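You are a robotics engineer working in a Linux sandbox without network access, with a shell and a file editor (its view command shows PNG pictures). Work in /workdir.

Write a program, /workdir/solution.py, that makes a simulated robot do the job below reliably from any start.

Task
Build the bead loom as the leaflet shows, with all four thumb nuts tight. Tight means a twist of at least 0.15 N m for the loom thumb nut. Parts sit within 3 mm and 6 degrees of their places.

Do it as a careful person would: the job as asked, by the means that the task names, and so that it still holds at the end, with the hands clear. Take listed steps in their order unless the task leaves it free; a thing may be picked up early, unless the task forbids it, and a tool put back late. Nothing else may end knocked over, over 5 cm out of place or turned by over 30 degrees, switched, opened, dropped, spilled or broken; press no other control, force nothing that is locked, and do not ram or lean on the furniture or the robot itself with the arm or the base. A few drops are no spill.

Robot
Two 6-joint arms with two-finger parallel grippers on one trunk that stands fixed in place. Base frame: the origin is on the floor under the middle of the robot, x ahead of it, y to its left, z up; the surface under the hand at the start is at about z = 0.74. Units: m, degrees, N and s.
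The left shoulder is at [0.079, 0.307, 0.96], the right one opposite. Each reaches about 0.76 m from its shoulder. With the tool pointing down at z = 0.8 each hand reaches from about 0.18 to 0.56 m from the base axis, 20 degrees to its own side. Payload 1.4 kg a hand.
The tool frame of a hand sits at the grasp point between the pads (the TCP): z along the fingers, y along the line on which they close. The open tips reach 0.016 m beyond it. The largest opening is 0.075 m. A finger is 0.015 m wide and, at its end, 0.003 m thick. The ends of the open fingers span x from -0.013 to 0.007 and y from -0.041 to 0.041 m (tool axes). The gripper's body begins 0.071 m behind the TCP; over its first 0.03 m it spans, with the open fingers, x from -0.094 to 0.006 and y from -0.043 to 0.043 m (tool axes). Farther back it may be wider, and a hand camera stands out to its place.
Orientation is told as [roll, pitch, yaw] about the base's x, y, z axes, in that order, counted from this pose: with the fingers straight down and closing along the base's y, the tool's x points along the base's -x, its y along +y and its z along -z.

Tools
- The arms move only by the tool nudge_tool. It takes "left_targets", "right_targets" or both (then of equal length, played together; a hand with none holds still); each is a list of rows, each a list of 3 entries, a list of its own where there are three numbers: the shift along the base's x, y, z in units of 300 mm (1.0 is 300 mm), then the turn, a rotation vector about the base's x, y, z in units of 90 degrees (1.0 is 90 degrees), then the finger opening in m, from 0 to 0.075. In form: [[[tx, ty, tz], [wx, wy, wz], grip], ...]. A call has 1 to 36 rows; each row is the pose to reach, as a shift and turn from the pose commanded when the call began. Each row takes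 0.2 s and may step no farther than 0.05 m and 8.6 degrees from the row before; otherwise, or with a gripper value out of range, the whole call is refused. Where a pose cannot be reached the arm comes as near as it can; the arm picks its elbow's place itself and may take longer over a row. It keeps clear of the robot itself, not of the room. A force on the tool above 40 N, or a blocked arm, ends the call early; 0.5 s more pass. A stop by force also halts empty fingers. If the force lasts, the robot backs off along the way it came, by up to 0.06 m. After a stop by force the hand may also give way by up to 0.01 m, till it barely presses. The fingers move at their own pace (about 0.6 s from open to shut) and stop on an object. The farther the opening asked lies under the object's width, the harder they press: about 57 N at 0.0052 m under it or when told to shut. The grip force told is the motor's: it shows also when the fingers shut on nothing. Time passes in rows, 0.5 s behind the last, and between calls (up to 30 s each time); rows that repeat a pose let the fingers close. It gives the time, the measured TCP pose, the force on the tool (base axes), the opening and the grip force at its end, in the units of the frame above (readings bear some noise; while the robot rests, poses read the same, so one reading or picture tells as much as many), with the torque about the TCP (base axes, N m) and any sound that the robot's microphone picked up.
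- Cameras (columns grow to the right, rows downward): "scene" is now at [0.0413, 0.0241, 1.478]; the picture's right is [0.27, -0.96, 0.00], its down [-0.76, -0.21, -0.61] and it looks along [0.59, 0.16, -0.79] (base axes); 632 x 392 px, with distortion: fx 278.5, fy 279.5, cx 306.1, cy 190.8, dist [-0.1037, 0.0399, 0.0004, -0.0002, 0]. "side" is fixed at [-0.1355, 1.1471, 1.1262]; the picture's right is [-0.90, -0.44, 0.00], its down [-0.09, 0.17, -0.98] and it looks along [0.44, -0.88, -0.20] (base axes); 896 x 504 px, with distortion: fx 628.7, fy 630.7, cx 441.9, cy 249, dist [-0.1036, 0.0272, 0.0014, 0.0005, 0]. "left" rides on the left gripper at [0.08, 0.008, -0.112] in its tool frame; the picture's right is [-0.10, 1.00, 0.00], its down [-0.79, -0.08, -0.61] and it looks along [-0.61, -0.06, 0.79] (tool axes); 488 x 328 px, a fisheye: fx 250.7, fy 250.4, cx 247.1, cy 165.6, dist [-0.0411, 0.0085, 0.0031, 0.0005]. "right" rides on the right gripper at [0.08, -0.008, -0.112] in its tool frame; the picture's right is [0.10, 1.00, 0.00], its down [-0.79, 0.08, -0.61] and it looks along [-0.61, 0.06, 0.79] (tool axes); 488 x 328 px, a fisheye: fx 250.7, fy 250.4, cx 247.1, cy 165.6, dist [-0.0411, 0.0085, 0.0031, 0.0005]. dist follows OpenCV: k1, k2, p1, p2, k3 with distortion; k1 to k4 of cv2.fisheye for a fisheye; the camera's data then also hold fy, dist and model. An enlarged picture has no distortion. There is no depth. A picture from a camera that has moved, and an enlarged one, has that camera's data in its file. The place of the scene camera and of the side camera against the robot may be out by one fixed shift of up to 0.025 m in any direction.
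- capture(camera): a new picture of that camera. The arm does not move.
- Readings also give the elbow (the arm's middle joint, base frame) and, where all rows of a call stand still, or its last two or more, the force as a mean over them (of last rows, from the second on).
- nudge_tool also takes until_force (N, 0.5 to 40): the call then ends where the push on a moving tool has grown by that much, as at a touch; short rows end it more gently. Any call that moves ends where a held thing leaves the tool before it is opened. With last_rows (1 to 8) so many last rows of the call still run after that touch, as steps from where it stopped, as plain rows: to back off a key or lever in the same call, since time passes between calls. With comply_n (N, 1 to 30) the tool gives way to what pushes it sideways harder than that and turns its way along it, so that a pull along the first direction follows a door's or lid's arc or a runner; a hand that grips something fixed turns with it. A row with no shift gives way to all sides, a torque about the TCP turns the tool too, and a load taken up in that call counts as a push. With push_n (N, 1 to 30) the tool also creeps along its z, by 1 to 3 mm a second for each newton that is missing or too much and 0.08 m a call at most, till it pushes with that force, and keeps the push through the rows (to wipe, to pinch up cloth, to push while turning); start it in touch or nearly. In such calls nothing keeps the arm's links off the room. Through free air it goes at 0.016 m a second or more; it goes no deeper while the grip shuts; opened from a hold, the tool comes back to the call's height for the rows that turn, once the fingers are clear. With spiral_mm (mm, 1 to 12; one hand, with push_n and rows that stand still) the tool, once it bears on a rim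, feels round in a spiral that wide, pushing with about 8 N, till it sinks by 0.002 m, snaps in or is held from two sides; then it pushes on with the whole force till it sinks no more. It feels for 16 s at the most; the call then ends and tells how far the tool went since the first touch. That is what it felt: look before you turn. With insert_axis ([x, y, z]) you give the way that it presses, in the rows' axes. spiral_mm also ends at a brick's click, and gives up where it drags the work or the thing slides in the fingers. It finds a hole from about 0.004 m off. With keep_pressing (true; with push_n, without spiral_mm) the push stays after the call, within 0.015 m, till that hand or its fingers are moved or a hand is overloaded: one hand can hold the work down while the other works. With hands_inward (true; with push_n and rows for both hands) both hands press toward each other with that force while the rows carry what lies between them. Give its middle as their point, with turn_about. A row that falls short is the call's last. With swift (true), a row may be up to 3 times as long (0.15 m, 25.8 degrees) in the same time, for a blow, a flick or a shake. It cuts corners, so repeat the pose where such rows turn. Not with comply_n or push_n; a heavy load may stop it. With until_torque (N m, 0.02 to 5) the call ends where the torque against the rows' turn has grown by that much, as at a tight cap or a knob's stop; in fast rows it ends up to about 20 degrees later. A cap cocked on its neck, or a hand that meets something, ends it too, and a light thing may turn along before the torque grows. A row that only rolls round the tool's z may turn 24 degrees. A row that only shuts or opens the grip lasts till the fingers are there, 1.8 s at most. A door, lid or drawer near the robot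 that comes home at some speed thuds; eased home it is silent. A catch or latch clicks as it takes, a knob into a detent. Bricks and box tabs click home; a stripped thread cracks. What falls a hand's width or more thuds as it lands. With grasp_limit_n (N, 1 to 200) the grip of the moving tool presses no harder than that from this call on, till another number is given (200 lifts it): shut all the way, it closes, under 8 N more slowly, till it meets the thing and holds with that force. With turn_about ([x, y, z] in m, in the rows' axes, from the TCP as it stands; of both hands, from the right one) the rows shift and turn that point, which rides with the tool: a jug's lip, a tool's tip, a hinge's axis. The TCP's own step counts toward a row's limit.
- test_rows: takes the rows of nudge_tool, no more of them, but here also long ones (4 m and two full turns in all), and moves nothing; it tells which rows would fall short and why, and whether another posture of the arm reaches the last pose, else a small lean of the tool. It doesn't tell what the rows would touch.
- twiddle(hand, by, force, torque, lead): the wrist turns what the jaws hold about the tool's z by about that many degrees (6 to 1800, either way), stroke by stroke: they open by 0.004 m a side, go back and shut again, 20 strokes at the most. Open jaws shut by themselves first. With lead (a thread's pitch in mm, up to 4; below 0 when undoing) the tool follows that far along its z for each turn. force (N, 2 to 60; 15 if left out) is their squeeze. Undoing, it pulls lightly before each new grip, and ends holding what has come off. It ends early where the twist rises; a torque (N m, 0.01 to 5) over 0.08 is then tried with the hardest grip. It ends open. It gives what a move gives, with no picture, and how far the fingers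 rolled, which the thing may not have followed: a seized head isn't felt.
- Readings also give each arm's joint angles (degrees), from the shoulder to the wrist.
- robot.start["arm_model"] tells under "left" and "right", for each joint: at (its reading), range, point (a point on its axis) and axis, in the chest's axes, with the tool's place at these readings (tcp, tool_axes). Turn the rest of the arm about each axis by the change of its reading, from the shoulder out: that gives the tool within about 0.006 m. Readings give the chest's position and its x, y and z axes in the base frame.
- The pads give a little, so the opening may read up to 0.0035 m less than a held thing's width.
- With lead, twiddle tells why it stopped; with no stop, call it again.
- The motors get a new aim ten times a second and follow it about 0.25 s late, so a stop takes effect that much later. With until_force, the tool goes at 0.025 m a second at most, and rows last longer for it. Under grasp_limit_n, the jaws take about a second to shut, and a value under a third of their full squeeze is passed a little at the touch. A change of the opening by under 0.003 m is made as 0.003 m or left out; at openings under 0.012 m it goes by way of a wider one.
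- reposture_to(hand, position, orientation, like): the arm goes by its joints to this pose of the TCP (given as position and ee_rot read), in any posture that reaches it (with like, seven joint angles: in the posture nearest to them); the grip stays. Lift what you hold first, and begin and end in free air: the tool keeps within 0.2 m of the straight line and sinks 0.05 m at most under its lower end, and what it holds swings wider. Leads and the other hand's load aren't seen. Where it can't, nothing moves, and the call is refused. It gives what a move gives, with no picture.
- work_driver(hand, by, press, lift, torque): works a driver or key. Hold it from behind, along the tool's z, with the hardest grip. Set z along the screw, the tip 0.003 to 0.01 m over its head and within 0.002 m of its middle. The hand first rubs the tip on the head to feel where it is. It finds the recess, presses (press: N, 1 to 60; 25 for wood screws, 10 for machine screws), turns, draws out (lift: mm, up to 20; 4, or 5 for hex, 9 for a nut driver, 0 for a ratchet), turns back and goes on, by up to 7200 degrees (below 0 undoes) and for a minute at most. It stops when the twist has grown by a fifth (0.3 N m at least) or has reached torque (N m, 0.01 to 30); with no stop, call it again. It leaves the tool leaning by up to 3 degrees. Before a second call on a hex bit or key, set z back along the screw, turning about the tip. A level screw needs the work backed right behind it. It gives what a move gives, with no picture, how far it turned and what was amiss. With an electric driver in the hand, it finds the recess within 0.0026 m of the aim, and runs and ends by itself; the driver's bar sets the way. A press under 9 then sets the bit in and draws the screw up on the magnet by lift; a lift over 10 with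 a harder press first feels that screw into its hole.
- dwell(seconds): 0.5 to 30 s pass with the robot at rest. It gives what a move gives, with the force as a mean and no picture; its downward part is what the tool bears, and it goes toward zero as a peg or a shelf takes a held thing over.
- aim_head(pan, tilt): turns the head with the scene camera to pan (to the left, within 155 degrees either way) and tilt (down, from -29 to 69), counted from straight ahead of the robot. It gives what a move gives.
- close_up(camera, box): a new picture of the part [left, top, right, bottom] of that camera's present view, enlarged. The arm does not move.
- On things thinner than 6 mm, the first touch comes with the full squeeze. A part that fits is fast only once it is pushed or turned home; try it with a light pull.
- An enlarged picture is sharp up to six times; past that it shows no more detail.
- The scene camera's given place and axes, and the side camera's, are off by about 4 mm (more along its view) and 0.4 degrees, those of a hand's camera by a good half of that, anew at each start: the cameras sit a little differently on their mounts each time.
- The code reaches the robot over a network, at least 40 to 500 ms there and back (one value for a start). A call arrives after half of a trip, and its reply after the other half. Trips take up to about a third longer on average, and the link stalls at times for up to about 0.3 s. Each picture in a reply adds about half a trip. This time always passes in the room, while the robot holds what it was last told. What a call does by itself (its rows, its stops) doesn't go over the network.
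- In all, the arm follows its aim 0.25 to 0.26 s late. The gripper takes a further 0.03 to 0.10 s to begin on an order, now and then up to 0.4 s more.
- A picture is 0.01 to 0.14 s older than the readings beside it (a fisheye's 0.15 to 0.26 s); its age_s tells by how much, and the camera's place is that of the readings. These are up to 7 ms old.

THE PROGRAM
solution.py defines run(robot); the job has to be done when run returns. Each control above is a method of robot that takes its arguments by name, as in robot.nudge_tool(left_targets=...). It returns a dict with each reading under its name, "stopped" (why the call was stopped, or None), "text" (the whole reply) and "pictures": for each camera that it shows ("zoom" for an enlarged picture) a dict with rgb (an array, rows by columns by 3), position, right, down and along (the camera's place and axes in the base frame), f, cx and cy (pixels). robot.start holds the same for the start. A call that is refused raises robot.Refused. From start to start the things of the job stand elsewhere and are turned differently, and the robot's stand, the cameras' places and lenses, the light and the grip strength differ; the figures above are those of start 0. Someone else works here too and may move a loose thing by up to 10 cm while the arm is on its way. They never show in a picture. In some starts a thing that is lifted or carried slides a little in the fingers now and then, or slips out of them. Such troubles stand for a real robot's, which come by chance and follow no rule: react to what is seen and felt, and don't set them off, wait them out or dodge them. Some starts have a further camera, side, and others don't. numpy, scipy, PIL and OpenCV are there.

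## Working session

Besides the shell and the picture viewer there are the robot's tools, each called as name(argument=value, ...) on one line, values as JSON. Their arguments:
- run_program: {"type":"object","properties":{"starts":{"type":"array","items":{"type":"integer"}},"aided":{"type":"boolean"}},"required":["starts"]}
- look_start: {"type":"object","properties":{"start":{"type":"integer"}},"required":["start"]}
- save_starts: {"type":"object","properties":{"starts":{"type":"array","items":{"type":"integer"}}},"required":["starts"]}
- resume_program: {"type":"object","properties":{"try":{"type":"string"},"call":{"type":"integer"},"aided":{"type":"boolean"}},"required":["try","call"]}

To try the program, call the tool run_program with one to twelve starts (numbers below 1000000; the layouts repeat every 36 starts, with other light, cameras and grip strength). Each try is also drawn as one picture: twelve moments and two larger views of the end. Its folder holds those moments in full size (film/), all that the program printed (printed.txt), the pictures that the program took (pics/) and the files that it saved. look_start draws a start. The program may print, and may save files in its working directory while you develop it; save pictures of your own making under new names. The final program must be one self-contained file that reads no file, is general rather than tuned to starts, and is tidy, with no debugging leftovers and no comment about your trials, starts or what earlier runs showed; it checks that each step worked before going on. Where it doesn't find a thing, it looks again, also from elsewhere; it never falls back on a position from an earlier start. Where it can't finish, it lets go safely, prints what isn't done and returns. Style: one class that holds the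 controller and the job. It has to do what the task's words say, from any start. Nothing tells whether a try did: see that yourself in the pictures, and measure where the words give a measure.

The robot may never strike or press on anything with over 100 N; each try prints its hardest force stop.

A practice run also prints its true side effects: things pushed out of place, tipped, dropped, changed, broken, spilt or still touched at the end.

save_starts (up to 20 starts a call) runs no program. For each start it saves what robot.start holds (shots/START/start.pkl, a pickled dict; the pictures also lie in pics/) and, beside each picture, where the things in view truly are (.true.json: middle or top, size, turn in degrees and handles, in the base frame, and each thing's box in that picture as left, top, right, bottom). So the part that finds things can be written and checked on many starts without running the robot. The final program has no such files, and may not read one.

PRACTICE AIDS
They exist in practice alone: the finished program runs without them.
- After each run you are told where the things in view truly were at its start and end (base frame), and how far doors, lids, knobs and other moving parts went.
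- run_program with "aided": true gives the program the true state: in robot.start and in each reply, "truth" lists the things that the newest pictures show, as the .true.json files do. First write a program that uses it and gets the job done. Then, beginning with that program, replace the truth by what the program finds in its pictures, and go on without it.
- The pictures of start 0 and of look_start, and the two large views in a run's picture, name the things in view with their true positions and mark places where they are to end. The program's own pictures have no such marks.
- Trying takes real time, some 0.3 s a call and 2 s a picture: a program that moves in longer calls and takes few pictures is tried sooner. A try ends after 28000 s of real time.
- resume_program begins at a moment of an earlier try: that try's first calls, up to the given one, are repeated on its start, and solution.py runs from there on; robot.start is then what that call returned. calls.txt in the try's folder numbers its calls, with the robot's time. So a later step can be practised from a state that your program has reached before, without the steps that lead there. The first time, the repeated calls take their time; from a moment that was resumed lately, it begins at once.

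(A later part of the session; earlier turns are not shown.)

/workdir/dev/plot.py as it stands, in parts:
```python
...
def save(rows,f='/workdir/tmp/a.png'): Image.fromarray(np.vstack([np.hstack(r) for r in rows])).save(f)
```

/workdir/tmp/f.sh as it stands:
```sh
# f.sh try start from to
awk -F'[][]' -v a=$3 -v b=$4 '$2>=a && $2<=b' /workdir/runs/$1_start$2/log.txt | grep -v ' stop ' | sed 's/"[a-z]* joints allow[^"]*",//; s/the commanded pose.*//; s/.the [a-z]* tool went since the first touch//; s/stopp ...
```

```bash
cd /workdir && python3 -c "
from PIL import Image
ims=[Image.open(f'runs/033_start44/s{n:04d}.jpg') for n in (307,412,491)]
print(ims[0].size)
w,h=ims[0].size
o=Image.new('RGB',(w,h*3))
for i,im in enumerate(ims): o.paste(im,(0,i*h))
o.thumbnail((1400,2000)); o.save('tmp/o.png')
"; cat runs/033_start44/log.txt | head -40 | cut -c1-250; cat src/d_scene.py
```

```text
(1499, 775)
[18]   mount s0.60 n227 [ 1.3 -1.2  0.8  0.1  0.  -0.1]
[20]   world s0.54 n275 [ -8.3 -23.1   3.3  -2.9  -2.    0.2]
[22]   world s0.57 n225 [-2.3 -2.9  0.5  0.  -0.1 -0.3]
[24]   world s0.58 n257 [-0.2  1.  -2.3  0.1  0.1  0. ]
[26]   world s0.56 n301 [ 0.7 -1.3  1.5 -0.2 -0.1  0.1]
[28]   world s0.57 n230 [-0.9 -1.7  1.8 -0.5  0.3 -0. ]
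[29] error left [-0.1  0.1  0.4  2.7  1.4 -0.4 19.5 14.4  0.1]
[31]   mount s0.51 n230 [ 1.2 -2.4 -2.3  0.1 -0.1 -0.1]
[33]   world s0.53 n295 [ -3.7 -10.6   1.2   0.2  -2.3   2.4]
[35]   world s0.57 n262 [-1.6 -1.1  0.2  0.2  0.   0.3]
[37]   world s0.55 n257 [-1.2 -1.4 -1.8 -0.5  0.2 -0. ]
[39]   world s0.56 n297 [ 1.6  0.8  1.2  0.2 -0.3 -0.1]
[41]   world s0.58 n214 [-1.7 -0.6  0.6  0.7  0.   0.2]
[42] error right [ 0.1 -0.   0.2  1.8  0.4 -2.6 13.5 10.4 -1. ]
[42] SURVEY t 92 16 base [621.1  -1.  749.5] [  0.1   0.1 -90. ] gone [] new []
[42] BASE [621.1  -1.  749.5]
[42] CARRY spool [ 486.2 -129.2  750. ] -> [ 460. -440.  740.] right cost 0.1 tilt 0 grasp [-1.5  0.  20.5] q [ 18.  57.  68.  53.  -1. -30.] [-27.  45.  95.  39.  -0. -90.]
[44]   world s0.55 n272 [-2.  -0.7 -2.7 -0.2  0.1  0.2]
[44]   near s0.59 n101 [-0.2  0.1  0.5  0.  -0.3 -0.2]
[45]   settle 1 [-0.7 -0.7 -0.3  0.2 -0.1  0.2]
[46]   feel -1.3 [-1.8 -1.6 -1.4 -0.3  0.5 -0.2] [-1.1, -0.1, -0.1]
[49]   settle 3 [-0.2  0.5  0.1  0.1 -0.1 -0. ]
[50]   shut [0.0286]
[53]   held s0.45 n132 [-0.9  0.1 -0.9  0.1  0.  -0. ]
[53]   world s0.55 n205 [-0.8 -4.4 -2.  -0.6  1.9  0. ]
[55]   feel 2.0 [ 1.  -1.7  2.3 -0.4 -0.1  0.2] [-0.5, -0.6, 1.6]
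[64] SURVEY t 133 16 base [621.1  -1.  749.5] [  0.1   0.1 -90. ] gone [] new []
[64] BASE [621.1  -1.  749.5]
[64] CARRY dish [469.  118.9 750. ] -> [460. 440. 740.] left cost 0.4 tilt 0 grasp [-1.5  0.  27. ] q [-28.  56.  67.  53.  -1. -17.] [21. 49. 84. 44. -1. 25.]
[66]   world s0.57 n316 [ 0.1  1.4 -0.3 -0.3  0.3 -0.1]
[66]   near s0.60 n130 [ 0.3 -0.2 -0.5  0.  -0.2 -0. ]
[70]   settle 4 [-0.  -0.9  1.4 -0.2  0.  -0. ]
[71]   feel 1.0 [ 0.6 -0.4  1.  -0.1 -0.3 -0. ] [1.2, -0.8, 0.0]
[71]   settle 0 [ 0.6 -0.4  1.  -0.1 -0.3 -0. ]
[72]   shut [0.0429]
[75]   held s0.55 n139 [-2.8 -0.2 -1.3  0.1 -1.3  0. ] s0.55 n139 [ 0.1 -0.  -0.3 -0.  -0.1  0. ]
[75]   world s0.53 n203 [-2.4  1.7 -2.1  0.5  0.5 -0. ]
[77]   feel 1.1 [-0.3  1.4  1.2  0.  -0.1  0.3] [-0.7, 0.8, 0.9]
[86] SURVEY t 171 16 base [621.1  -1.  749.5] [  0.1   0.1 -90. ] gone [] new []
[86] BASE [621.1  -1.  749.5]
# ------------------------------------------------------------------------------ reading the table

PIXEL = .0008
CERTAIN = .75  # the merit from which a part counts as surely found
IN_FINGERS = spread((2, .5, 1.2), (.7, 2, .7))  # how far a held part usually is from where it was meant to be


def tiles_around(picture, middle):
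    """Six parts of the head camera's picture that together show the table around middle."""
    tiles = []
    for xs in ((-.25, .03), (-.01, .32)):
        for ys in ((-.55, -.16), (-.2, .2), (.16, .55)):
            c = apply(inv(camera_pose(picture)), [(middle[0] + x, middle[1] + y, BOARD_TOP) for x in xs for y in ys])
            flat = c[:, :2] / c[:, 2:]
            r2 = (flat ** 2).sum(1, keepdims=True)
            pixels = flat * (1 + picture["dist"][0] * r2 + picture["dist"][1] * r2 ** 2) * picture["f"]
            pixels = np.clip(pixels + [picture["cx"], picture["cy"]], 0, picture["rgb"].shape[1::-1])
            tiles.append([*pixels.min(0).tolist(), *pixels.max(0).tolist()])
    return tiles


def overhead_view(pictures, camera, middle):
    """Joins enlarged pictures into one that looks straight down from the same place on the table around middle."""
    f = (camera[2, 3] - BOARD_TOP) / PIXEL
    T = pose(np.array([-Y, -X, -Z]).T, camera[:3, 3])
    centre = (np.array([middle[1] + .6, middle[0] + .35]) - camera[1::-1, 3]) / PIXEL
    size = (int(1.2 / PIXEL), int(.62 / PIXEL))
    total, weight = np.zeros(size[::-1] + (3,), np.float32), np.full(size[::-1], 1e-6, np.float32)
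    to_rays = inv([[f, 0, centre[0]], [0, f, centre[1]], [0, 0, 1]])
    for picture in pictures:
        K = np.array([[picture["f"], 0, picture["cx"]], [0, picture["f"], picture["cy"]], [0, 0, 1]])
        rows, columns = (np.minimum(np.arange(n), np.arange(n)[::-1]) for n in picture["rgb"].shape[:2])
        fade = np.minimum(rows[:, None], columns).astype(np.float32) ** 2
        fade *= picture["rgb"].any(-1)
        warp = K @ camera[:3, :3].T @ T[:3, :3] @ to_rays
        fade = cv2.warpPerspective(fade, warp, size, flags=cv2.INTER_LINEAR | cv2.WARP_INVERSE_MAP)
        rgb = cv2.warpPerspective(picture["rgb"], warp, size, flags=cv2.INTER_CUBIC | cv2.WARP_INVERSE_MAP)
        total += rgb * fade[..., None]
        weight += fade
    view = make_view((total / weight[..., None]).astype(np.uint8), f, centre, T)
    view.tone[widened((weight < 1).astype(np.uint8), 4) > 0] = np.nan
    return view


def find_board(view):
    """The grey board on the wooden table."""
    cell = 4
    warmth = cv2.resize(view.tone[..., 2] + view.tone[..., 1] / 2, None, fx=1 / cell, fy=1 / cell,
                        interpolation=cv2.INTER_AREA)
    warmth = np.clip(np.nan_to_num(warmth, nan=np.nanmedian(warmth)), *np.nanpercentile(warmth, [15, 70]))
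    size = (np.array([BOARD_LENGTH, BOARD_WIDTH]) / PIXEL / cell).astype(int)
    outer, middle, inner = (cv2.boxFilter(warmth, -1, tuple(size + grow), normalize=False) for grow in (24, 0, -24))
    contrast = (outer - middle) / (np.prod(size + 24) - np.prod(size))
    contrast -= (middle - inner) / (np.prod(size) - np.prod(size - 24))
    row, column = np.unravel_index(contrast.argmax(), contrast.shape)
    guess = shifted(turn(Z, -90), unproject(view, [column * cell, row * cell], BOARD_TOP))
    trials = [shifted(guess, Z * dz * MM) @ turn(Z, yaw) for dz in range(-30, 31, 6) for yaw in np.arange(-6, 6.1, .5)]
    starts = [T for _, T in slide(view, BOARD, trials, 40, scale=3)[:3]]
    fits = [fit([view], BOARD, guess, spread(30, (.25, .25, 5)), start=T) for T in starts]
    return max(fits, key=lambda found: found.gain)


def inside_board(board, points):
    """How far within the board's rim each point lies; below zero outside it."""
    local = np.abs((points[..., :2] - board[:2, 3]) @ board[:2, :2])
    return np.minimum(BOARD_LENGTH / 2 - local[..., 0], BOARD_WIDTH / 2 - local[..., 1])


def floor_under(scene, points):
    """The height of the table, the board or the base's top under each point."""
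    z = TABLE_TOP + np.clip(3 * inside_board(scene.board, points), 0, BOARD_TOP - TABLE_TOP)
    local = apply(inv(scene.base), points)
    return np.where((np.abs(local[:, :2]) < [.148, .09]).all(1), points[:, 2] - local[:, 2] + 16 * MM, z)


def colour_masks(view, board):
    """Which pixels of the overhead view show which colour, judged against the board's grey felt."""
    log = np.log(cv2.GaussianBlur(view.rgb, (0, 0), 1).astype(np.float32) + 8)
    felt = np.zeros(log.shape[:2], np.uint8)
    corners = [(x * .38, y * .14, 0) for x, y in ((-1, -1), (1, -1), (1, 1), (-1, 1))]
    cv2.fillConvexPoly(felt, project(view, apply(board, corners)).astype(np.int32), 1)
    seen = view.rgb.any(-1)
    samples = log[(felt > 0) & seen][::20]
    warmth = samples[:, 0] - samples[:, 2]
    log -= np.median(samples[warmth < np.median(warmth)], axis=0)
    warm, pink = log[..., 0] - log[..., 2], (log[..., 0] + log[..., 2]) / 2 - log[..., 1]
    beige = (pink > -.14) & (pink < -.015) & seen
    table = np.median(warm[(felt == 0) & beige & (warm > .2)])
    bluer, cooler = log[..., 2] - background(log[..., 2]), background(warm) - warm
    pale = (np.abs(pink) < .07) & (warm > -.05) & (warm < table - .05)
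    return dict(wood=beige & (warm > table + .11), brown=(pink > .01) & (pink < .16) & (warm > .22),
                pink=(pink > .25) & (warm > .15), purple=(pink > .15) & (warm < .15),
                brass=without_specks((pink < -.15) & (warm > .25), 3), teal=(pink < -.06) & (warm < -.08),
                white=pale & ((bluer > .25) | (cooler > .07) & (warm > .05) & (bluer > -.4)),
                table=beige & (warm > .17))


def background(values):
    """The median of the surroundings, about a hand's width across."""
    small = np.clip(values[::4, ::4] * 80 + 128, 0, 255).astype(np.uint8)
    return (cv2.resize(cv2.medianBlur(small, 21), values.shape[::-1]).astype(np.float32) - 128) / 80


def widened(values, cells):
    return cv2.dilate(values, cv2.getStructuringElement(cv2.MORPH_ELLIPSE, (2 * cells + 1,) * 2))


def without_specks(mask, width):
    return cv2.morphologyEx(mask.astype(np.uint8), cv2.MORPH_OPEN, np.ones((width, width))) > 0


def large_patches(mask, area):
    """Only those patches of the mask that cover more than that area."""
    _, labels, stats, _ = cv2.connectedComponentsWithStats(without_specks(mask, 5).astype(np.uint8))
    large = stats[:, cv2.CC_STAT_AREA] * PIXEL ** 2 > area
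    large[0] = False
    return cv2.dilate(large[labels].astype(np.uint8), np.ones((9, 9))) > 0


def silhouette(view, s, T, low=(0, 0), size=None):
    """The pixels that a shape covers, in the window of that size whose corner is at low."""
    mask = np.zeros(view.rgb.shape[:2] if size is None else size[::-1], np.uint8)
    for body in s.solids:
        pixels = np.rint(np.clip(project(view, apply(T, body.points)) - low, -9e3, 9e3)).astype(np.int32)
        cv2.fillConvexPoly(mask, cv2.convexHull(pixels), 1)
    return mask > 0


def colour_overlap(view, k, T, mask, covered):
    """How well (0 to 1) the part's silhouette agrees with the pixels of its colours around it."""
    pixels = project(view, apply(T, k.shape.edges[:, :3]))
    low = np.clip(pixels.min(0) - 10, 0, np.array(mask.shape[::-1]) - 1).astype(int)
    high = np.clip(pixels.max(0) + 10, low + 1, mask.shape[::-1]).astype(int)
    window = np.s_[low[1]:high[1], low[0]:high[0]]
    own = silhouette(view, k.shape, T, low, high - low)
    near = (cv2.dilate(own.astype(np.uint8), np.ones((13, 13))) > 0) & ~covered[window]
    own, coloured = own & near, mask[window] & near
    both = (own & coloured).sum()
    return both / (coloured.sum() + 30) * min(1., 2 * both / (own.sum() + 30))


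def colour_seeds(view, k, masks, covered, most):
    """Places and headings where the part's colours show in the right pattern, likeliest first."""
    cell = 4
    small = {name: cv2.GaussianBlur(cv2.resize((masks[name] & ~covered).astype(np.float32), None, fx=1 / cell,
                                               fy=1 / cell, interpolation=cv2.INTER_AREA), (0, 0), 1.3)
             for name in k.colours}
    yaws = np.arange(0, 180, min(10., .2 / k.size)) if len(k.probes) > 1 else np.zeros(1)
    best = np.zeros_like(small[k.colours[0]])
    heading = np.zeros_like(best)
    for yaw in yaws:
        way = -np.array([np.sin(yaw * DEG), np.cos(yaw * DEG)]) * MM / PIXEL / cell
        match = np.mean([np.sqrt(np.roll(small[name], np.rint(-x * way[::-1]).astype(int), (0, 1)))
                         for x, name in k.probes], axis=0) ** 2
        heading[match > best] = yaw
        best = np.maximum(best, match)
    seeds = []
    while len(seeds) < most and best.max() > .15:
        row, column = (int(i) for i in np.unravel_index(best.argmax(), best.shape))
        yaw = heading[row, column]
        seeds.append((unproject(view, (np.array([column, row]) + .5) * cell, BOARD_TOP + k.middle[2]), yaw))
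        way = np.array([np.sin(yaw * DEG), np.cos(yaw * DEG)]) * k.size * .7
        ends = [tuple(int(i) for i in (column, row) + side * way / PIXEL / cell) for side in (-1, 1)]
        cv2.line(best, *ends, 0, 9)
    return seeds


def landed(k, T, eye, level):
    """The pose slid along the line of sight until the part's lowest point is at that level."""
    ray = point(T, k.middle) - eye
    return shifted(T, ray / ray[2] * (level - (k.shape.edges[:, :3] @ T[2, :3]).min() - T[2, 3]))


def ground_at(scene, k, middle):
    """The levels on which a part there may lie, lowest first, and the direction of a rim that it may lean on."""
    levels = [TABLE_TOP, BOARD_TOP, point(scene.base, Z * 16 * MM)[2]]
    for upper, T, half in ((2, scene.base, (.15, .092)), (1, scene.board, (BOARD_LENGTH / 2, BOARD_WIDTH / 2))):
        within = half - np.abs(point(inv(T), middle)[:2])
        if within.min() > k.size + .008:
            return [levels[upper]], None
        if within.min() > -k.size - .008 and (upper == 1 or within.min() > -k.size / 2):
            return levels[upper - 1:upper + 1], T[:3, 1 - within.argmin()]
    return levels[:1], None


def unsteadiness(scene, k, T):
    """How far the pose is from resting: sunk into the floor, or with its middle outside its feet."""
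    points = apply(T, k.shape.edges[:, :3])
    sole = points[points[:, 2] < points[:, 2].min() + MM]
    sole = sole[::len(sole) // 12 + 1]
    points = np.vstack([points, *(sole + sole[:, None]) / 2])
    gaps = points[:, 2] - floor_under(scene, points)
    feet = cv2.convexHull((points[gaps < max(gaps.min() + MM, 3 * MM), :2] / MM).astype(np.float32))
    outside = -cv2.pointPolygonTest(feet, tuple(point(T, k.middle)[:2] / MM), True) * MM
    return max(0, outside) + max(0, abs(gaps.min()) - 4 * MM)


def ways_to_lie(scene, k, middle, yaw):
    """Groups of trial poses with their middle there, each with its level and its doubt about the lean."""
    levels, rim = ground_at(scene, k, middle)
    groups = [(level, [np.eye(4)], 1.5) for level in levels]
    if rim is not None:
        steepest = min(36, .7 / k.size + 10) if k.size < .1 else 4
        groups.append((levels[0], turn(rim, np.array([-3, -2, -1, 1, 2, 3]) * steepest / 3), 8))
    for up, _ in k.rests:
        if k.round_about is not None and abs(up @ k.round_about) > .9:
            yaws = np.zeros(1)
        elif len(k.probes) == 1 or up is X:
            yaws = np.arange(0, 360 // (1 + (len(k.probes) > 1)), 20)
        else:
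            yaws = yaw + np.linspace(-1, 1, 7) * min(18, .45 / k.size)
            yaws = np.r_[yaws, yaws + 180] if up is Y and len(k.same) == 2 else yaws
        for level, leans, doubt in groups:
            turns = (np.array(leans)[:, None] @ turn(Z, yaws) @ aligning(up, Z)).reshape(-1, 4, 4)
            yield shifted(turns, middle - point(turns, k.middle)), level, doubt


def fit_resting(view, k, T, level, doubt, others, scatter=4.):
    """Fits a part whose lowest point is at that level, with that doubt about its lean."""
    for _ in range(2):
        T = landed(k, T, view.T[:3, 3], level)
        found = fit([view], k.shape, T, spread((8, 8, 1.5), (doubt, doubt, 8)), others, scatter=scatter)
        T, scatter = found.T, 2
    return found


def identify(view, scene, k, middle, yaw, others, reach, agreement, favourite=None):
    """The best-fitting way for such a part to lie near middle; agreement is a second opinion on each pose."""
    starts = []
    for trials, level, doubt in ways_to_lie(scene, k, middle, yaw):
        matches = slide(view, k.shape, [landed(k, T, view.T[:3, 3], level) for T in trials], reach, others)
        rated = [(match * agreement(T) - min(.05, 5 * unsteadiness(scene, k, T)), T) for match, T in matches[:14]]
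        rated.sort(key=lambda start: -start[0])
        starts += [(rating, T, level, doubt) for rating, T in rated[:1 + (doubt > 5)]]
    best = max(start[0] for start in starts)
    found = [fit_resting(view, k, *start[1:], others) for start in starts if start[0] >= best - .4 * abs(best)]
    found += [favourite] * (favourite is not None)
    most = max(result.count for result in found) + 5
    for result in found:
        edges = (result.score + 1.5 * result.gain / most) / 2
        result.merit = edges + agreement(result.T) / 2 - min(.2, 25 * unsteadiness(scene, k, result.T))
    return max(found, key=lambda result: result.merit + .12 * (result is favourite))


def collar_shows(view, T):
    """Whether what seems to be an upright nut at T has its collar on top, by the near side of its upper face."""
    eye = point(inv(T), view.T[:3, 3])
    around = np.arctan2(eye[1], eye[0]) + np.linspace(-60, 60, 17) * DEG
    face = np.arange(5.3, 8.3, .25)[:, None, None] * np.c_[np.cos(around), np.sin(around), 0 * around] + 14 * Z
    tone = cv2.remap(view.tone, project(view, apply(T, face * MM)).astype(np.float32), None, cv2.INTER_LINEAR)
    bumps = np.ptp(tone - np.linspace(tone[0], tone[-1], len(tone)), axis=0)
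    return np.median(norm(bumps, axis=-1)) > .13


def examine(view, scene, part, screens):
    """How a part lies according to a close view."""
    k, others = KINDS[part.kind], solids_of(scene, part) + screens
    starts = [part.T, slide(view, k.shape, [part.T], 24, others)[0][1]]
    found = max((fit([view], k.shape, part.T, spread((3, 3, 1.2), (2.5, 2.5, 4)), others, T) for T in starts),
                key=lambda result: result.gain)
    middle, yaw = point(found.T, k.middle), np.arctan2(part.T[1, 0], part.T[0, 0]) / DEG
    if found.score < .3 or k.round_about is not Z:
        found = identify(view, scene, k, middle, yaw, others, 30, lambda T: 1, found)
    else:
        usual = unevenness(view, k.shape, found.T, middle, k.size)
        found = identify(view, scene, k, middle, yaw, others, 12,
                         lambda T: np.exp(min(usual - unevenness(view, k.shape, T, middle, k.size))), found)
    if k is KINDS["nut"] and rest_of(k, found.T) == 0 and collar_shows(view, found.T):
        level = apply(found.T, k.shape.edges[:, :3])[:, 2].min()
        found = fit_resting(view, k, found.T @ NUT_OVER, level, 1.5, others)
    return found


def fit_held(view, held, down):
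    """How a held part has turned or slid down, from a view that is given in the tool's frame."""
    fingers = view.hand.solids
    starts = [np.eye(4)] + [T for _, T in slide(view, held, turn(Y, np.arange(-24, 25, 3)), 50, fingers)[:2]]
    found = max((fit([view], held, np.eye(4), IN_FINGERS, fingers, T) for T in starts), key=lambda result: result.gain)
    if found.score < .4:
        trials = [shifted(turn(Y, lean), down * drop * MM) for drop in range(4, 29, 4) for lean in range(-10, 11, 5)]
        lower = fit([view], held, slide(view, held, trials, 16, fingers)[0][1], IN_FINGERS, fingers)
        if lower.score > found.score + .1 and lower.gain > found.gain:
            return lower
    return found


def find_leaflet(view, board):
    """The leaflet's card, which stands behind the board; None if it does not show."""
    guess = board @ at_mm(0, 230, -10)
    T = slide(view, LEAFLET, [guess @ turn(Z, yaw) for yaw in np.arange(-30, 31)], 120, scale=3)[0][1]
    found = fit([view], LEAFLET, T, spread((10, 10, 1), (1, .2, 3)))
    return found.T if found.score > .2 else None


def find_base(view, board, wood):
    """The base, either way round, near the widest patch of wood."""
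    patch = cv2.blur(wood[::4, ::4].astype(np.float32), (50, 50))
    row, column = np.unravel_index(patch.argmax(), patch.shape)
    middle = shifted(board, unproject(view, [column * 4, row * 4], BOARD_TOP) - board[:3, 3])
    matches = slide(view, BASE, [middle @ turn(Z, yaw) for yaw in np.arange(0, 180, 1.5)], 90, scale=3)
    fits = [fit([view], BASE, T @ turn(Z, flip), spread((6, 6, 2), (1, 1, 3)))
            for _, T in matches[:2] for flip in (0, 180)]
    return max(fits, key=lambda found: found.gain)


def solids_of(scene, without=None):
    """The solids of the board, the base and the parts."""
    things = [(BOARD, shifted(scene.board, -2 * MM * Z)), (BASE, scene.base)]
    things += [(KINDS[part.kind].shape, part.T) for part in scene.parts if part is not without]
    return [body for s, T in things for body in placed(shape(solids=s.solids), T).solids]


def loom_shape(scene, without=None):
    """The base and the parts that sit on it, where they stand."""
    seated = [part for part in scene.parts if part.place is not None and part is not without]
    return join(placed(BASE, scene.base), *[placed(KINDS[part.kind].shape, part.T) for part in seated])


def scene_shape(scene, without=None):
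    loose = [part for part in scene.parts if part.place is None and part is not without]
    return join(placed(BOARD, scene.board), loom_shape(scene, without),
                *[placed(KINDS[part.kind].shape, part.T) for part in loose])


def move_loom(scene, base):
    for part in scene.parts:
        if part.place is not None:
            part.T = base @ inv(scene.base) @ part.T
    scene.base = base


def refit(view, s, T, deviation, yaws, reach):
    """Fits a large shape close to where it was or, failing that, turned by up to yaws and reach pixels away."""
    found = fit([view], s, T, deviation)
    if found.score < .42:
        matches = slide(view, s, T @ turn(Z, np.arange(-yaws, yaws + 1)), reach, scale=3)
        found = max([found] + [fit([view], s, T, deviation) for _, T in matches[:3]], key=lambda result: result.gain)
    return found


def follow_loom(view, scene):
    """Finds the board and the loom again; gives how clearly the loom showed."""
    board = refit(view, BOARD, scene.board, spread((5, 5, .05), (.01, .01, 1)), 8, 60)
    if board.score > .25 and norm(step_to(scene.board, board.T) / spread(1, .2)) > 1:
        scene.board = board.T
    built = placed(loom_shape(scene), inv(scene.base))
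    loom = refit(view, built, scene.base, spread((4, 4, .7), (.7, 1.5, 2)), 45, 300)
    if loom.score > .25:
        move_loom(scene, loom.T)
    return loom.score


def still_there(view, scene, part, clarity):
    """Whether a known part shows where it was last seen or put. What a hand camera keeps missing is no part."""
    k = KINDS[part.kind]
    found = fit([view], k.shape, part.T, spread((1.5, 1.5, 1), 1.5), solids_of(scene, part), scatter=2)
    if part.place is not None:
        return found.score > .62 * clarity
    unmoved = found.score > max(.25, .8 * part.score) and norm(step_to(found.T, part.T)[:3]) < .003
    if unmoved and part.misses > 1:
        scene.phantoms.append(part)
    return unmoved and part.misses <= 1 and (part.merit > CERTAIN or part.misses > 0)


def covered_pixels(view, scene):
    """The pixels of an overhead view that show the known parts, or things that are no parts."""
    covered, table_edge = scene.foreign.copy(), scene.board[:3, 3] - (BOARD_WIDTH / 2 + .07) * X
    covered[int(project(view, table_edge)[1]):] = True
    if scene.leaflet is not None:
        covered |= widened(silhouette(view, LEAFLET, scene.leaflet).astype(np.uint8), 6) > 0
    for part in scene.parts:
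        covered |= silhouette(view, KINDS[part.kind].shape, part.T)
    return covered


def find_parts(view, scene, masks, name):
    """Adds the parts of one kind that the scene lacks, as far as they show."""
    k = KINDS[name]
    missing = len(k.places) - sum(part.kind == name for part in scene.parts)
    if not missing:
        return
    covered = covered_pixels(view, scene) | ("wood" in k.colours) & silhouette(view, BASE, scene.base)
    mask = np.any([masks[colour] for colour in k.colours], axis=0)
    others, found = solids_of(scene), []
    known = [Record(T=part.T, merit=np.inf) for part in scene.parts + scene.phantoms if part.kind == name]
    for middle, yaw in colour_seeds(view, k, masks, covered, missing + 9):
        if sum(result.merit > CERTAIN for result in found) < missing:
            result = identify(view, scene, k, middle, yaw, others, 20,
                              lambda T: colour_overlap(view, k, T, mask, covered))
            twins = [other for other in found + known if apart(k, other.T, result.T)[0] < .015]
            if all(result.merit > other.merit for other in twins):
                found = [other for other in found if not any(other is twin for twin in twins)] + [result]
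    found.sort(key=lambda result: -result.merit)
    scene.parts += [Record(kind=name, T=result.T, score=result.score, merit=result.merit, place=None, misses=0)
                    for result in found[:missing] if result.merit > .5]


def first_scene(pictures, middle):
    """The board, the leaflet and the base, and the head camera's pose corrected so that the board lies level."""
    head = camera_pose(pictures[0])
    seen = find_board(overhead_view(pictures, head, middle))
    board = shifted(turn(Z, np.arctan2(seen.T[1, 0], seen.T[0, 0]) / DEG), [*seen.T[:2, 3], BOARD_TOP])
    head = board @ inv(seen.T) @ head
    view = overhead_view(pictures, head, middle)
    masks = colour_masks(view, board)
    scene = Record(head=head, middle=middle, board=board, leaflet=find_leaflet(view, board), parts=[], phantoms=[],
                   foreign=large_patches(masks["brass"], .002))
    scene.cloth, scene.table = (cv2.remap(mask.astype(np.uint8), project(view, GRID).astype(np.float32), None,
                                          cv2.INTER_NEAREST) > 0 for mask in (scene.foreign, masks["table"]))
    base = find_base(view, board, masks["wood"] & ~covered_pixels(view, scene))
    scene.base = base.T
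    return scene if min(seen.score, base.score) > .25 else None


def add_new_parts(view, scene):
    masks = colour_masks(view, scene.board)
    for name in ("rail", "roller", "dish", "spool", "comb", "block", "nut"):
        find_parts(view, scene, masks, name)
```

View /workdir/tmp/o.png

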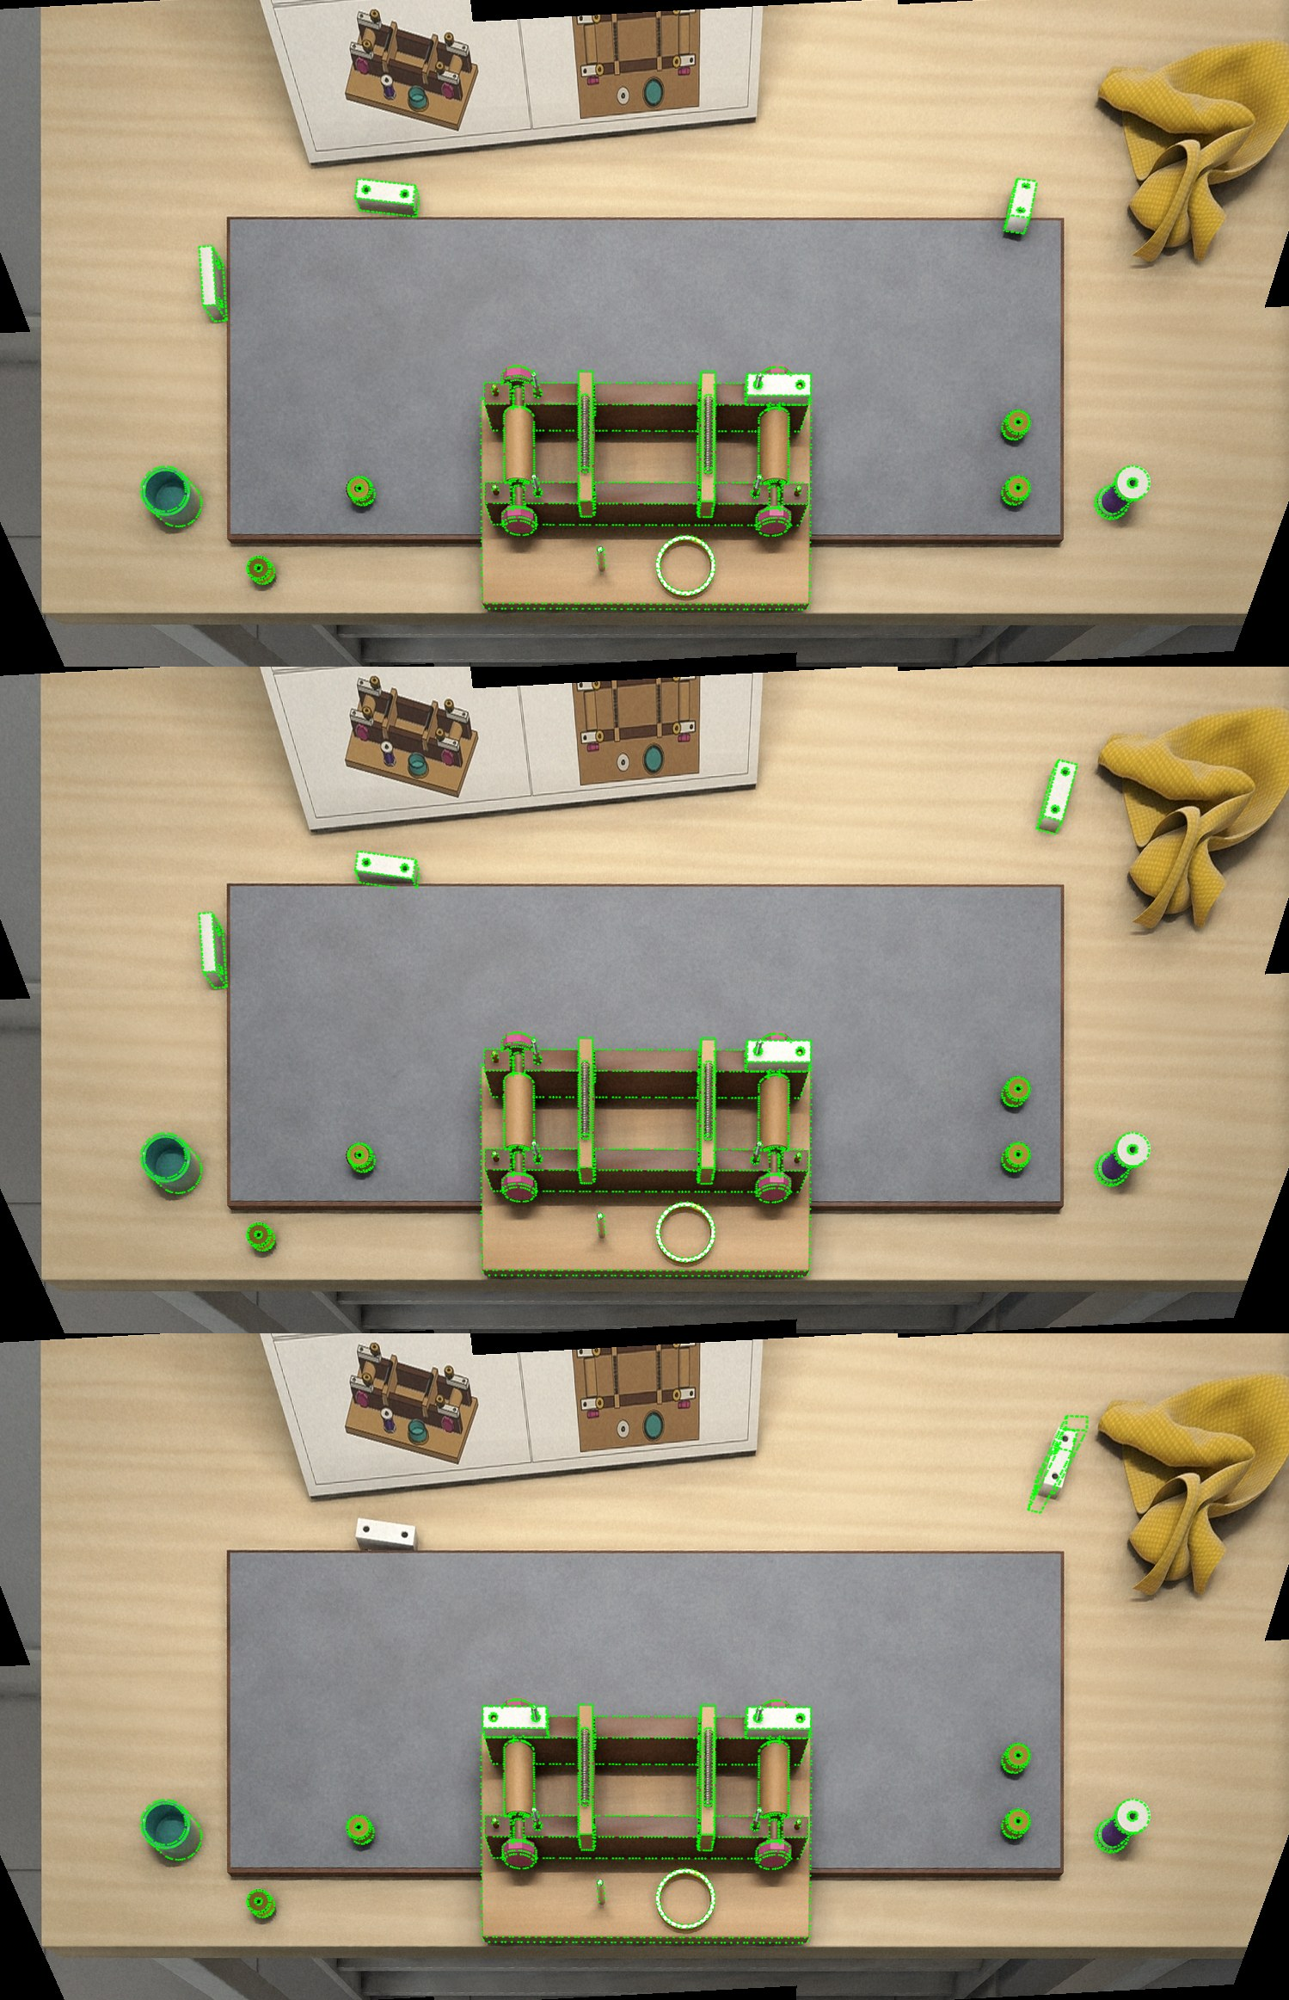

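```bash
cd /workdir && bash tmp/f.sh 033 55 715 745 220 | head -40; grep -n "^73[0-9] \|^72[5-9] " runs/033_start55/calls.txt | cut -c1-200; head -c 600 runs/033_start55/motion.txt; ls runs/033_start55/*.pkl | tr '\n' ' ' | cut -c1-1200
```

```text
[725] SURVEY t 1222 16 base [431.8 -0.7 749.8] [0.7 -0.3 -90.4] gone [] new []
[725] CARRY nut [318.8 166. 746. ] -> 2 left cost 4.3 tilt 12 grasp [11.3 0. 20.4] q [-27. 18. 138. 11. 5. 24.] [-6. 43. 99. 44. -44. 75.]
[727] world s0.61 n219 [-2.1 0.6 -0.2 0.1 0.6 -0. ]
[727] near s0.53 n57 [-0.4 0. -0.1 0.1 1.9 0.4]
[731] settle 4 [0.5 -0.2 1. -0. -0.1 0.2]
[732] feel -0.6 [-0.2 0.4 -0.6 -0.1 -0.1 -0.2] [0.4, -0.3, 0.3]
[732] settle 0 [-0.2 0.4 -0.6 -0.1 -0.1 -0.2]
[733] shut [0.0197]
[735] SETBACK RuntimeError('the nut left the fingers')
[742] SURVEY t 1242 15 base [431.9 -0.7 749.7] [0.8 -0.4 -90.5] gone [] new []
[744] world s0.54 n195 [2.3 0.4 -0.3 0.4 -0.1 0.3]

725:725 1222.5 s close_up
726:726 1228.2 s nudge_tool
727:727 1228.2 s close_up
728:728 1231.0 s nudge_tool
729:729 1232.0 s nudge_tool
730:730 1232.9 s nudge_tool
731:731 1233.9 s nudge_tool
732:732 1235.7 s nudge_tool
733:733 1236.7 s nudge_tool
734:734 1237.7 s nudge_tool
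735:735 1238.9 s nudge_tool
736:736 1242.3 s nudge_tool
737:737 1242.4 s close_up
738:738 1242.5 s close_up
739:739 1242.6 s close_up
1 1 0 0 14 -0.226487 1.367361 -0.017703 0.010146 -0.00199 0.503009 0.1889 0.5011 1.0004 0.5 -0.3 44.8 0.2 -0.8 -0.7
2 -1 0 0 11 -0.312188 -0.993299 0.100136 -0.007171 0.00701 -0.336354 0.2176 -0.4185 1.0033 -0.2 -0.1 -30.0 -1.6 1.4 -0.8
17 1 0 0 1 0 0 0 0 0 0 0.1884 0.5012 1.0004 0.5 -0.3 44.9 -0.2 0.1 0.1
19 1 0 0 20 0.908236 -1.350352 -0.243327 0.022701 -0.169467 -0.773728 0.4595 0.0984 0.9258 -0.5 -14.7 -24.9 -1.4 0.3 0.2
21 1 0 0 12 -0.117133 0.2321 -0.108298 0.154113 0.070394 -0.678919 0.4241 0.1634 0.8938 1.9 -0.6 -86.6 1.1 0.0 0.3
23 1 0 0 23 -0.00784 0.215533 0.011859 -0.047933 0.00198runs/033_start55/state1033.pkl runs/033_start55/state1066.pkl runs/033_start55/state107.pkl runs/033_start55/state1099.pkl runs/033_start55/state1132.pkl runs/033_start55/state1168.pkl runs/033_start55/state1201.pkl runs/033_start55/state130.pkl runs/033_start55/state154.pkl runs/033_start55/state183.pkl runs/033_start55/state212.pkl runs/033_start55/state240.pkl runs/033_start55/state262.pkl runs/033_start55/state276.pkl runs/033_start55/state302.pkl runs/033_start55/state338.pkl runs/033_start55/state360.pkl runs/033_start55/state388.pkl runs/033_start55/state42.pkl runs/033_start55/state420.pkl runs/033_start55/state488.pkl runs/033_start55/state518.pkl runs/033_start55/state586.pkl runs/033_start55/state614.pkl runs/033_start55/state62.pkl runs/033_start55/state683.pkl runs/033_start55/state704.pkl runs/033_start55/state725.pkl runs/033_start55/state742.pkl runs/033_start55/state778.pkl runs/033_start55/state814.pkl runs/033_start55/state83.pkl runs/033_start55/state847.pkl runs/033_start55/state883.pkl runs/033_start55/state919.pkl runs/033_start55/state949.pkl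 runs/033_start55/state985.pkl runs/033_start55/state997.pkl 
```

```bash
cd /workdir && cat dev/replay.py | head -80; cat src/b_parts.py
```

```text
from dbg import *
import pickle,glob,json,re
def picture(run,call):
    calls=[int(l.split()[0]) for l in open(f'/workdir/runs/{run}/calls.txt') if 'close_up' in l]
    f=sorted(glob.glob(f'/workdir/runs/{run}/pics/*_zoom.png'),key=lambda f:int(f.split('/')[-1].split('_')[0]))[calls.index(call)]
    p=json.load(open(f[:-3]+'json'));p['rgb']=np.array(Image.open(f).convert('RGB'));return p
def state(run,call):
    n=max(c for c in (int(re.search(r'state(\d+)',f).group(1)) for f in glob.glob(f'/workdir/runs/{run}/state*.pkl')) if c<=call)
    b=LoomBuilder.__new__(LoomBuilder);vars(b).update(pickle.load(open(f'/workdir/runs/{run}/state{n}.pkl','rb')));return b
def hand_view(b,arm,run,call,width):
    b.zoom=lambda c,w: picture(run,call);b.reading={arm.name+'_grip_width':width};return b.look(arm,None)
def events(run):
    for l in open(f'/workdir/runs/{run}/log.txt'):
        m=re.match(r'\[(\d+)\]\s+(\S+)(.*)',l)
        if m: yield int(m.group(1)),m.group(2),m.group(3)
def tiles(run,call):
    return [picture(run,c) for c in range(call-5,call+1)]
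# ---------------------------------------------------------------------------------------- parts
# Each part's x runs along its length and its z points up as it sits in the loom.

STUDS = [(x, y) for y in (72, -12) for x in (-94, 94)]
PEG, RING = (-40, -60), (36, -60)
BOARD_LENGTH, BOARD_WIDTH, BOARD_TOP, TABLE_TOP = .78, .30, .75, .74


def base_shape():
    ring = lathe([(31, 16), (26.4, 16), (26.4, 22.6), (23.4, 22.6), (23.4, 16), (0, 16)], 2, (*RING, 0), (2, 3), False)
    return join(brick(150, 92, 4.3, 16, 3), ring, pin(*PEG, 16, 53, 3), *[pin(x, y, 16, 77.5, 2.4) for x, y in STUDS])


def rail_shape():
    half = [(140, 0), (140, 36), (117.6, 36), (117.6, 18), (106.4, 18), (106.4, 36),
            (58.6, 36), (58.6, 20), (45.4, 20), (45.4, 36)]
    spans = [(-140, 140, 18), (-106.4, 106.4, 20), (-45.4, 45.4, 36)]
    spans += [(side * a, side * b, 36) for side in (-1, 1) for a, b in ((117.6, 140), (58.6, 106.4))]
    return join(prism(half + [(-x, z) for x, z in half[::-1]], 9, 3),
                shape(solids=[box((a, b), (-9, 9), (0, top)) for a, b, top in spans]),
                *[join(hole(side * 94, 36, 2.9), pin(side * 130, 0, 36, 45, 2.4)) for side in (-1, 1)])


def roller_shape():
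    half = [(13, 30.5), (12, 31.5), (5, 31.5), (5, 53.5), (12.6, 53.5), (14.6, 55.5), (14.6, 63.5),
            (12.6, 65.5), (0, 65.5)]
    return placed(lathe([(r, -z) for r, z in half[::-1]] + half, 2), turn(Y, 90))


def comb_shape():
    outline = [(-32, 0), (32, 0), (32, 8), (54, 8), (54, 34), (-54, 34), (-54, 8), (-32, 8)]
    spring = lathe([(0, -30), (3.7, -30), (3.7, 30), (0, 30)], 3)
    return join(prism(outline, 6, 2), placed(spring, at_mm(0, 0, 37.4) @ turn(Y, 90)),
                shape(solids=[box((-54, 54), (-6, 6), (8, 34)), box((-32, 32), (-6, 6), (0, 34))]))


def block_shape():
    return join(brick(27, 9, 0, 12, 1.5), *[hole(x, z, 2.9, up) for x in (-18, 18) for z, up in ((12, 1), (0, -1))])


def nut_shape():
    body = lathe([(0, 0), (6.3, 0), (6.3, 4.5), (9.7, 4.5), (10.8, 5.4), (10.8, 13.1), (9.7, 14), (0, 14)], 1)
    return join(body, hole(0, 14, 2.6), hole(0, 0, 2.6, -1))


def dish_shape():
    return lathe([(0, 0), (22, 0), (22, 20), (19, 20), (19, 3), (0, 3)], 2)


def spool_shape():
    body = lathe([(0, 0), (15, 0), (15, 2.5), (11.5, 2.5), (11.5, 29.5), (15, 29.5), (15, 32), (0, 32)], 1.5)
    return join(body, hole(0, 32, 3.7), hole(0, 0, 3.7, -1))


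def finger_points():
    """Points on the finger that lies toward the tool's +y, counted from its inner face."""
    points = []
    for z in (16.5, 13, 9, 4, -2, -9, -16, -23, -30, -38, -46, -55):
        back = np.interp(z, (-55, -30, 16.5), (-94, -39, -9))
        thickness = np.interp(z, (-55, -40, -12, 16.5), (25, 19, 7.2, 3))
        points += [(x, y, z) for x in np.linspace(back, 6, int((6 - back) / 9) + 2) for y in (0, thickness)]
    return np.array(points) * MM


def body_points():
    """Points on the gripper's body, its camera and the wrist."""
    palm = [(x, y, -69) for x in np.linspace(-96, 8, 10) for y in np.linspace(-45, 45, 8)]
    wrist = [(x, y, z) for x in (-96, -44, 8) for y in (-45, 0, 45) for z in (-100, -135, -170, -210)]
    rod = [(x, y, -112) for x in (25, 40, 55) for y in (-12, 0, 12)]
    camera = [(80 + .79 * up - .61 * ahead, y, .61 * up + .79 * ahead - 112)
              for up in (-14, 0, 14) for ahead in (-22, -10, 2, 13) for y in (-22, -11, 0, 11, 22)]
    return np.array(palm + wrist + rod + camera) * MM


FINGER, BODY = finger_points(), body_points()
FINGERTIP = np.array([-1.5, 0, 16.5]) * MM
PAD = np.array([(x, 0, z) for x in range(-8, 6, 2) for z in np.arange(15.5, 0, -2)]) * MM


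def hand_points(opening):
    """Points on the whole hand in the tool's frame, for one opening or a list of them."""
    finger = FINGER + np.asarray(opening)[..., None, None] / 2 * Y
    return np.concatenate([finger, finger * [1, -1, 1], np.broadcast_to(BODY, finger.shape[:-2] + BODY.shape)], -2)


def hand_solids(opening):
    """What the hand hides from a camera, with a margin."""
    outline = [(-11, 18.5, 5), (8.5, 18.5, 5), (8.5, -62, 30), (-66, -62, 30)]
    fingers = [solid([(x, side * (opening / 2 / MM + y), z) for x, z, outer in outline for y in (-1.2, outer)])
               for side in (-1, 1)]
    return shape(solids=fingers + [box((-100, 12), (-60, 60), (-130, -62))])


def finger_edges(opening):
    """The edges of the fingers that the hand's own camera sees."""
    corners = np.array([(-38.8, 0, -30), (-8.9, 0, 16.1), (4.4, 0, 17), (6.1, 2.2, 16.2), (6.1, 7.2, -12),
                        (6.2, 18.85, -40)]) + Y * (opening / 2 / MM + .4)
    return shape([edge(a * flip, b * flip, X, -Z, .6) for flip in ([1, 1, 1], [1, -1, 1])
                  for a, b in zip(corners, corners[1:])])


def grip(axis, width, xs, z, depth, cost=0., room=7):
    """Ways to close the fingers along axis on the points (x, 0, z), their tips up to depth beyond them."""
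    return [(axis, width * MM, np.array([x, 0, z]) * MM, depth * MM, cost + abs(x) / 60, room * MM) for x in xs]


def inside(s, points):
    """Which points lie in one of the shape's solids."""
    result = np.zeros(points.shape[:-1], bool)
    for body in s.solids:
        near = ((points > body.points.min(0)) & (points < body.points.max(0))).all(-1)
        result[near] |= (points[near] @ body.planes[:, :3].T + body.planes[:, 3] < 0).all(-1)
    return result


def grasps_of(outline, grips):
    """All tool poses in the part's frame for these grips, with enough pad on the part and the hand clear of it."""
    rows = []
    for axis, width, centre, depth, cost, room in grips:
        attitudes = turn(axis, np.arange(0, 360, 5)) @ aligning(Y, axis)
        hand = np.vstack([hand_points(width + 1.5 * MM), hand_points(width + 2 * room)])
        for shallower, extra in ((0, 0), (2, .15), (4, .5), (5.5, 1.3)):
            tools = shifted(attitudes, centre) @ pose(position=Z * (depth - shallower * MM) - FINGERTIP)
            holds = inside(outline, apply(tools, PAD)).sum(-1) >= 5
            clear = ~inside(outline, apply(tools, hand)).any(-1)
            rows += [(T, width, room, cost + extra) for T in tools[holds & clear]]
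    tools, widths, rooms, costs = (np.array(column) for column in zip(*rows))
    return Record(tools=tools, widths=widths, rooms=rooms, costs=costs)


def kind(outline, middle, colours, probes, rests, grips, places, entry, round_about=None, two_sided=False):
    """All that is known of one kind of part.

    middle: the height of its middle. probes: places along x and the colour that shows there.
    rests: the ways that it can lie, each one move from the one before, as the direction of the part
    that points up and the lean from which it rights itself. places: where such parts sit on the base;
    entry: how far above that it begins to engage. same: the turns that leave it looking the same.
    """
    middle = Z * middle * MM
    same = turn(Z, np.arange(0, 360, 15 if round_about is Z else 180))
    if round_about is X:
        same = (same[:, None] @ turn(X, np.arange(0, 360, 15))).reshape(-1, 4, 4)
    if two_sided:
        same = np.vstack([same, same @ pose(position=2 * middle) @ turn(X, 180)])
    return Record(shape=outline, middle=middle, colours=colours, probes=probes, rests=rests, places=places,
                  grasps=grasps_of(outline, grips), entry=entry * MM, round_about=round_about, same=same,
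                  size=norm(outline.edges[:, :3] - middle, axis=1).max())


def crosswise(x, z):
    """The two places of a part that lies across the rails."""
    return [at_mm(side * x, 30, z) @ turn(Z, 90) for side in (-1, 1)]


BOARD = join(brick(390, 150, -10, -2, 6), brick(387, 147, -2, 0, 6))
LEAFLET = placed(brick(212, 1.5, 0, 300, 6), turn(X, -30))
BASE = base_shape()
NUT_OVER = at_mm(0, 0, 18.5) @ turn(X, 180)  # turns a nut over and leaves its wide part in place

# In the order of the leaflet's steps.
KINDS = dict(
    rail=kind(rail_shape(), 18, ["brown"], [(x, "brown") for x in range(-130, 131, 20)], [(Z, 10), (Y, 20)],
              grip(Y, 18, (0, -15, 15, -30, 30), 24, 10) + grip(Y, 18, (-75, 75), 24, 12, 5)
              + grip(X, 47.8, (-82.5, 82.5), 28, 5, 6, room=3),
              [at_mm(0, y, 16) for y in (72, -12)], 61.5),
    roller=kind(roller_shape(), 0, ["pink", "wood"], [(-60, "pink"), (0, "wood"), (60, "pink")], [(Z, 5)],
                grip(Y, 26, (0, -18, 18), 0, 10) + grip(Y, 29.2, (-59.5, 59.5), 0, 10, 1.5),
                crosswise(112, 39), 25, round_about=X),
    comb=kind(comb_shape(), 20, ["wood"], [(x, "wood") for x in range(-48, 49, 12)], [(Z, 0), (X, 0), (Y, 20)],
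              grip(Y, 12, (0, -18, 18), 24, 9) + grip(Y, 12, (-42, 42), 22, 9, 1) + grip(Z, 26, (-45, 45), 21, 4, 1),
              crosswise(52, 28), 24),
    block=kind(block_shape(), 6, ["white"], [(x, "white") for x in (-24, -8, 0, 8, 24)], [(Z, 25), (Y, 10), (X, 0)],
               grip(Y, 18, (0, -8, 8, -17, 17), 6, 4) + grip(X, 54, [0], 6, 4, .4) + grip(X, 54, [0], 9, 2, 1.5)
               + grip(Z, 12, (0, -17, 17), 6, 6) + grip(Z, 12, (0, -10, 10), 6, -2, 1.5) + grip(Z, 12, [0], 6, -8, 3),
               [at_mm(x, y, 52) for y in (72, -12) for x in (-112, 112)], 25.5, two_sided=True),
    nut=kind(nut_shape(), 8, ["brass"], [(0, "brass")], [(Z, 22), (unit(X + Z), 0), (X, 12), (-Z, 20)],
             grip(Y, 21, [0], 9.5, 6) + grip(Y, 21, [0], 7, 3, .6),
             [at_mm(x, y, 64) for x, y in STUDS], 13.5, round_about=Z),
    dish=kind(dish_shape(), 10, ["teal"], [(0, "teal")], [(Z, 25), (X, 5), (-Z, 25)], grip(Y, 44, [0], 14.5, 4),
              [at_mm(*RING, 16)], 7, round_about=Z),
    spool=kind(spool_shape(), 16, ["white", "purple"], [(0, "purple")], [(Z, 20), (X, 20)], grip(Y, 30, [0], 16, 12),
               [at_mm(*PEG, 16)], 37, round_about=Z, two_sided=True))


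def closest_same(k, goal, T):
    """Of the poses that look like goal, the one whose attitude is closest to that of T."""
    options = goal @ k.same
    goal = options[(options[:, :3, :3] * T[:3, :3]).sum((1, 2)).argmax()]
    if k.round_about is not None:
        goal = goal @ turn(k.round_about, step_to(goal, T)[3:] @ goal[:3, :3] @ k.round_about / DEG)
    return goal


def apart(k, T, goal):
    """How far the middle of a part at T is from where it would be at goal, and how far it is turned from it."""
    return norm(point(T, k.middle) - point(goal, k.middle)), norm(step_to(closest_same(k, goal, T), T)[3:]) / DEG


def sits(k, T, goal):
    """Whether a part at T is so far into the place goal that it will drop the rest of the way."""
    off = point(T, k.middle) - point(goal, k.middle)
    return off[2] < np.clip(k.entry / 4, .0036, .006) and norm(off[:2]) < .0045 and apart(k, T, goal)[1] < 8


def rest_of(k, T):
    """The number of the rest that the pose is nearest to."""
    return int(np.argmax([((T @ k.same)[:, 2, :3] @ up).max() for up, _ in k.rests]))
```

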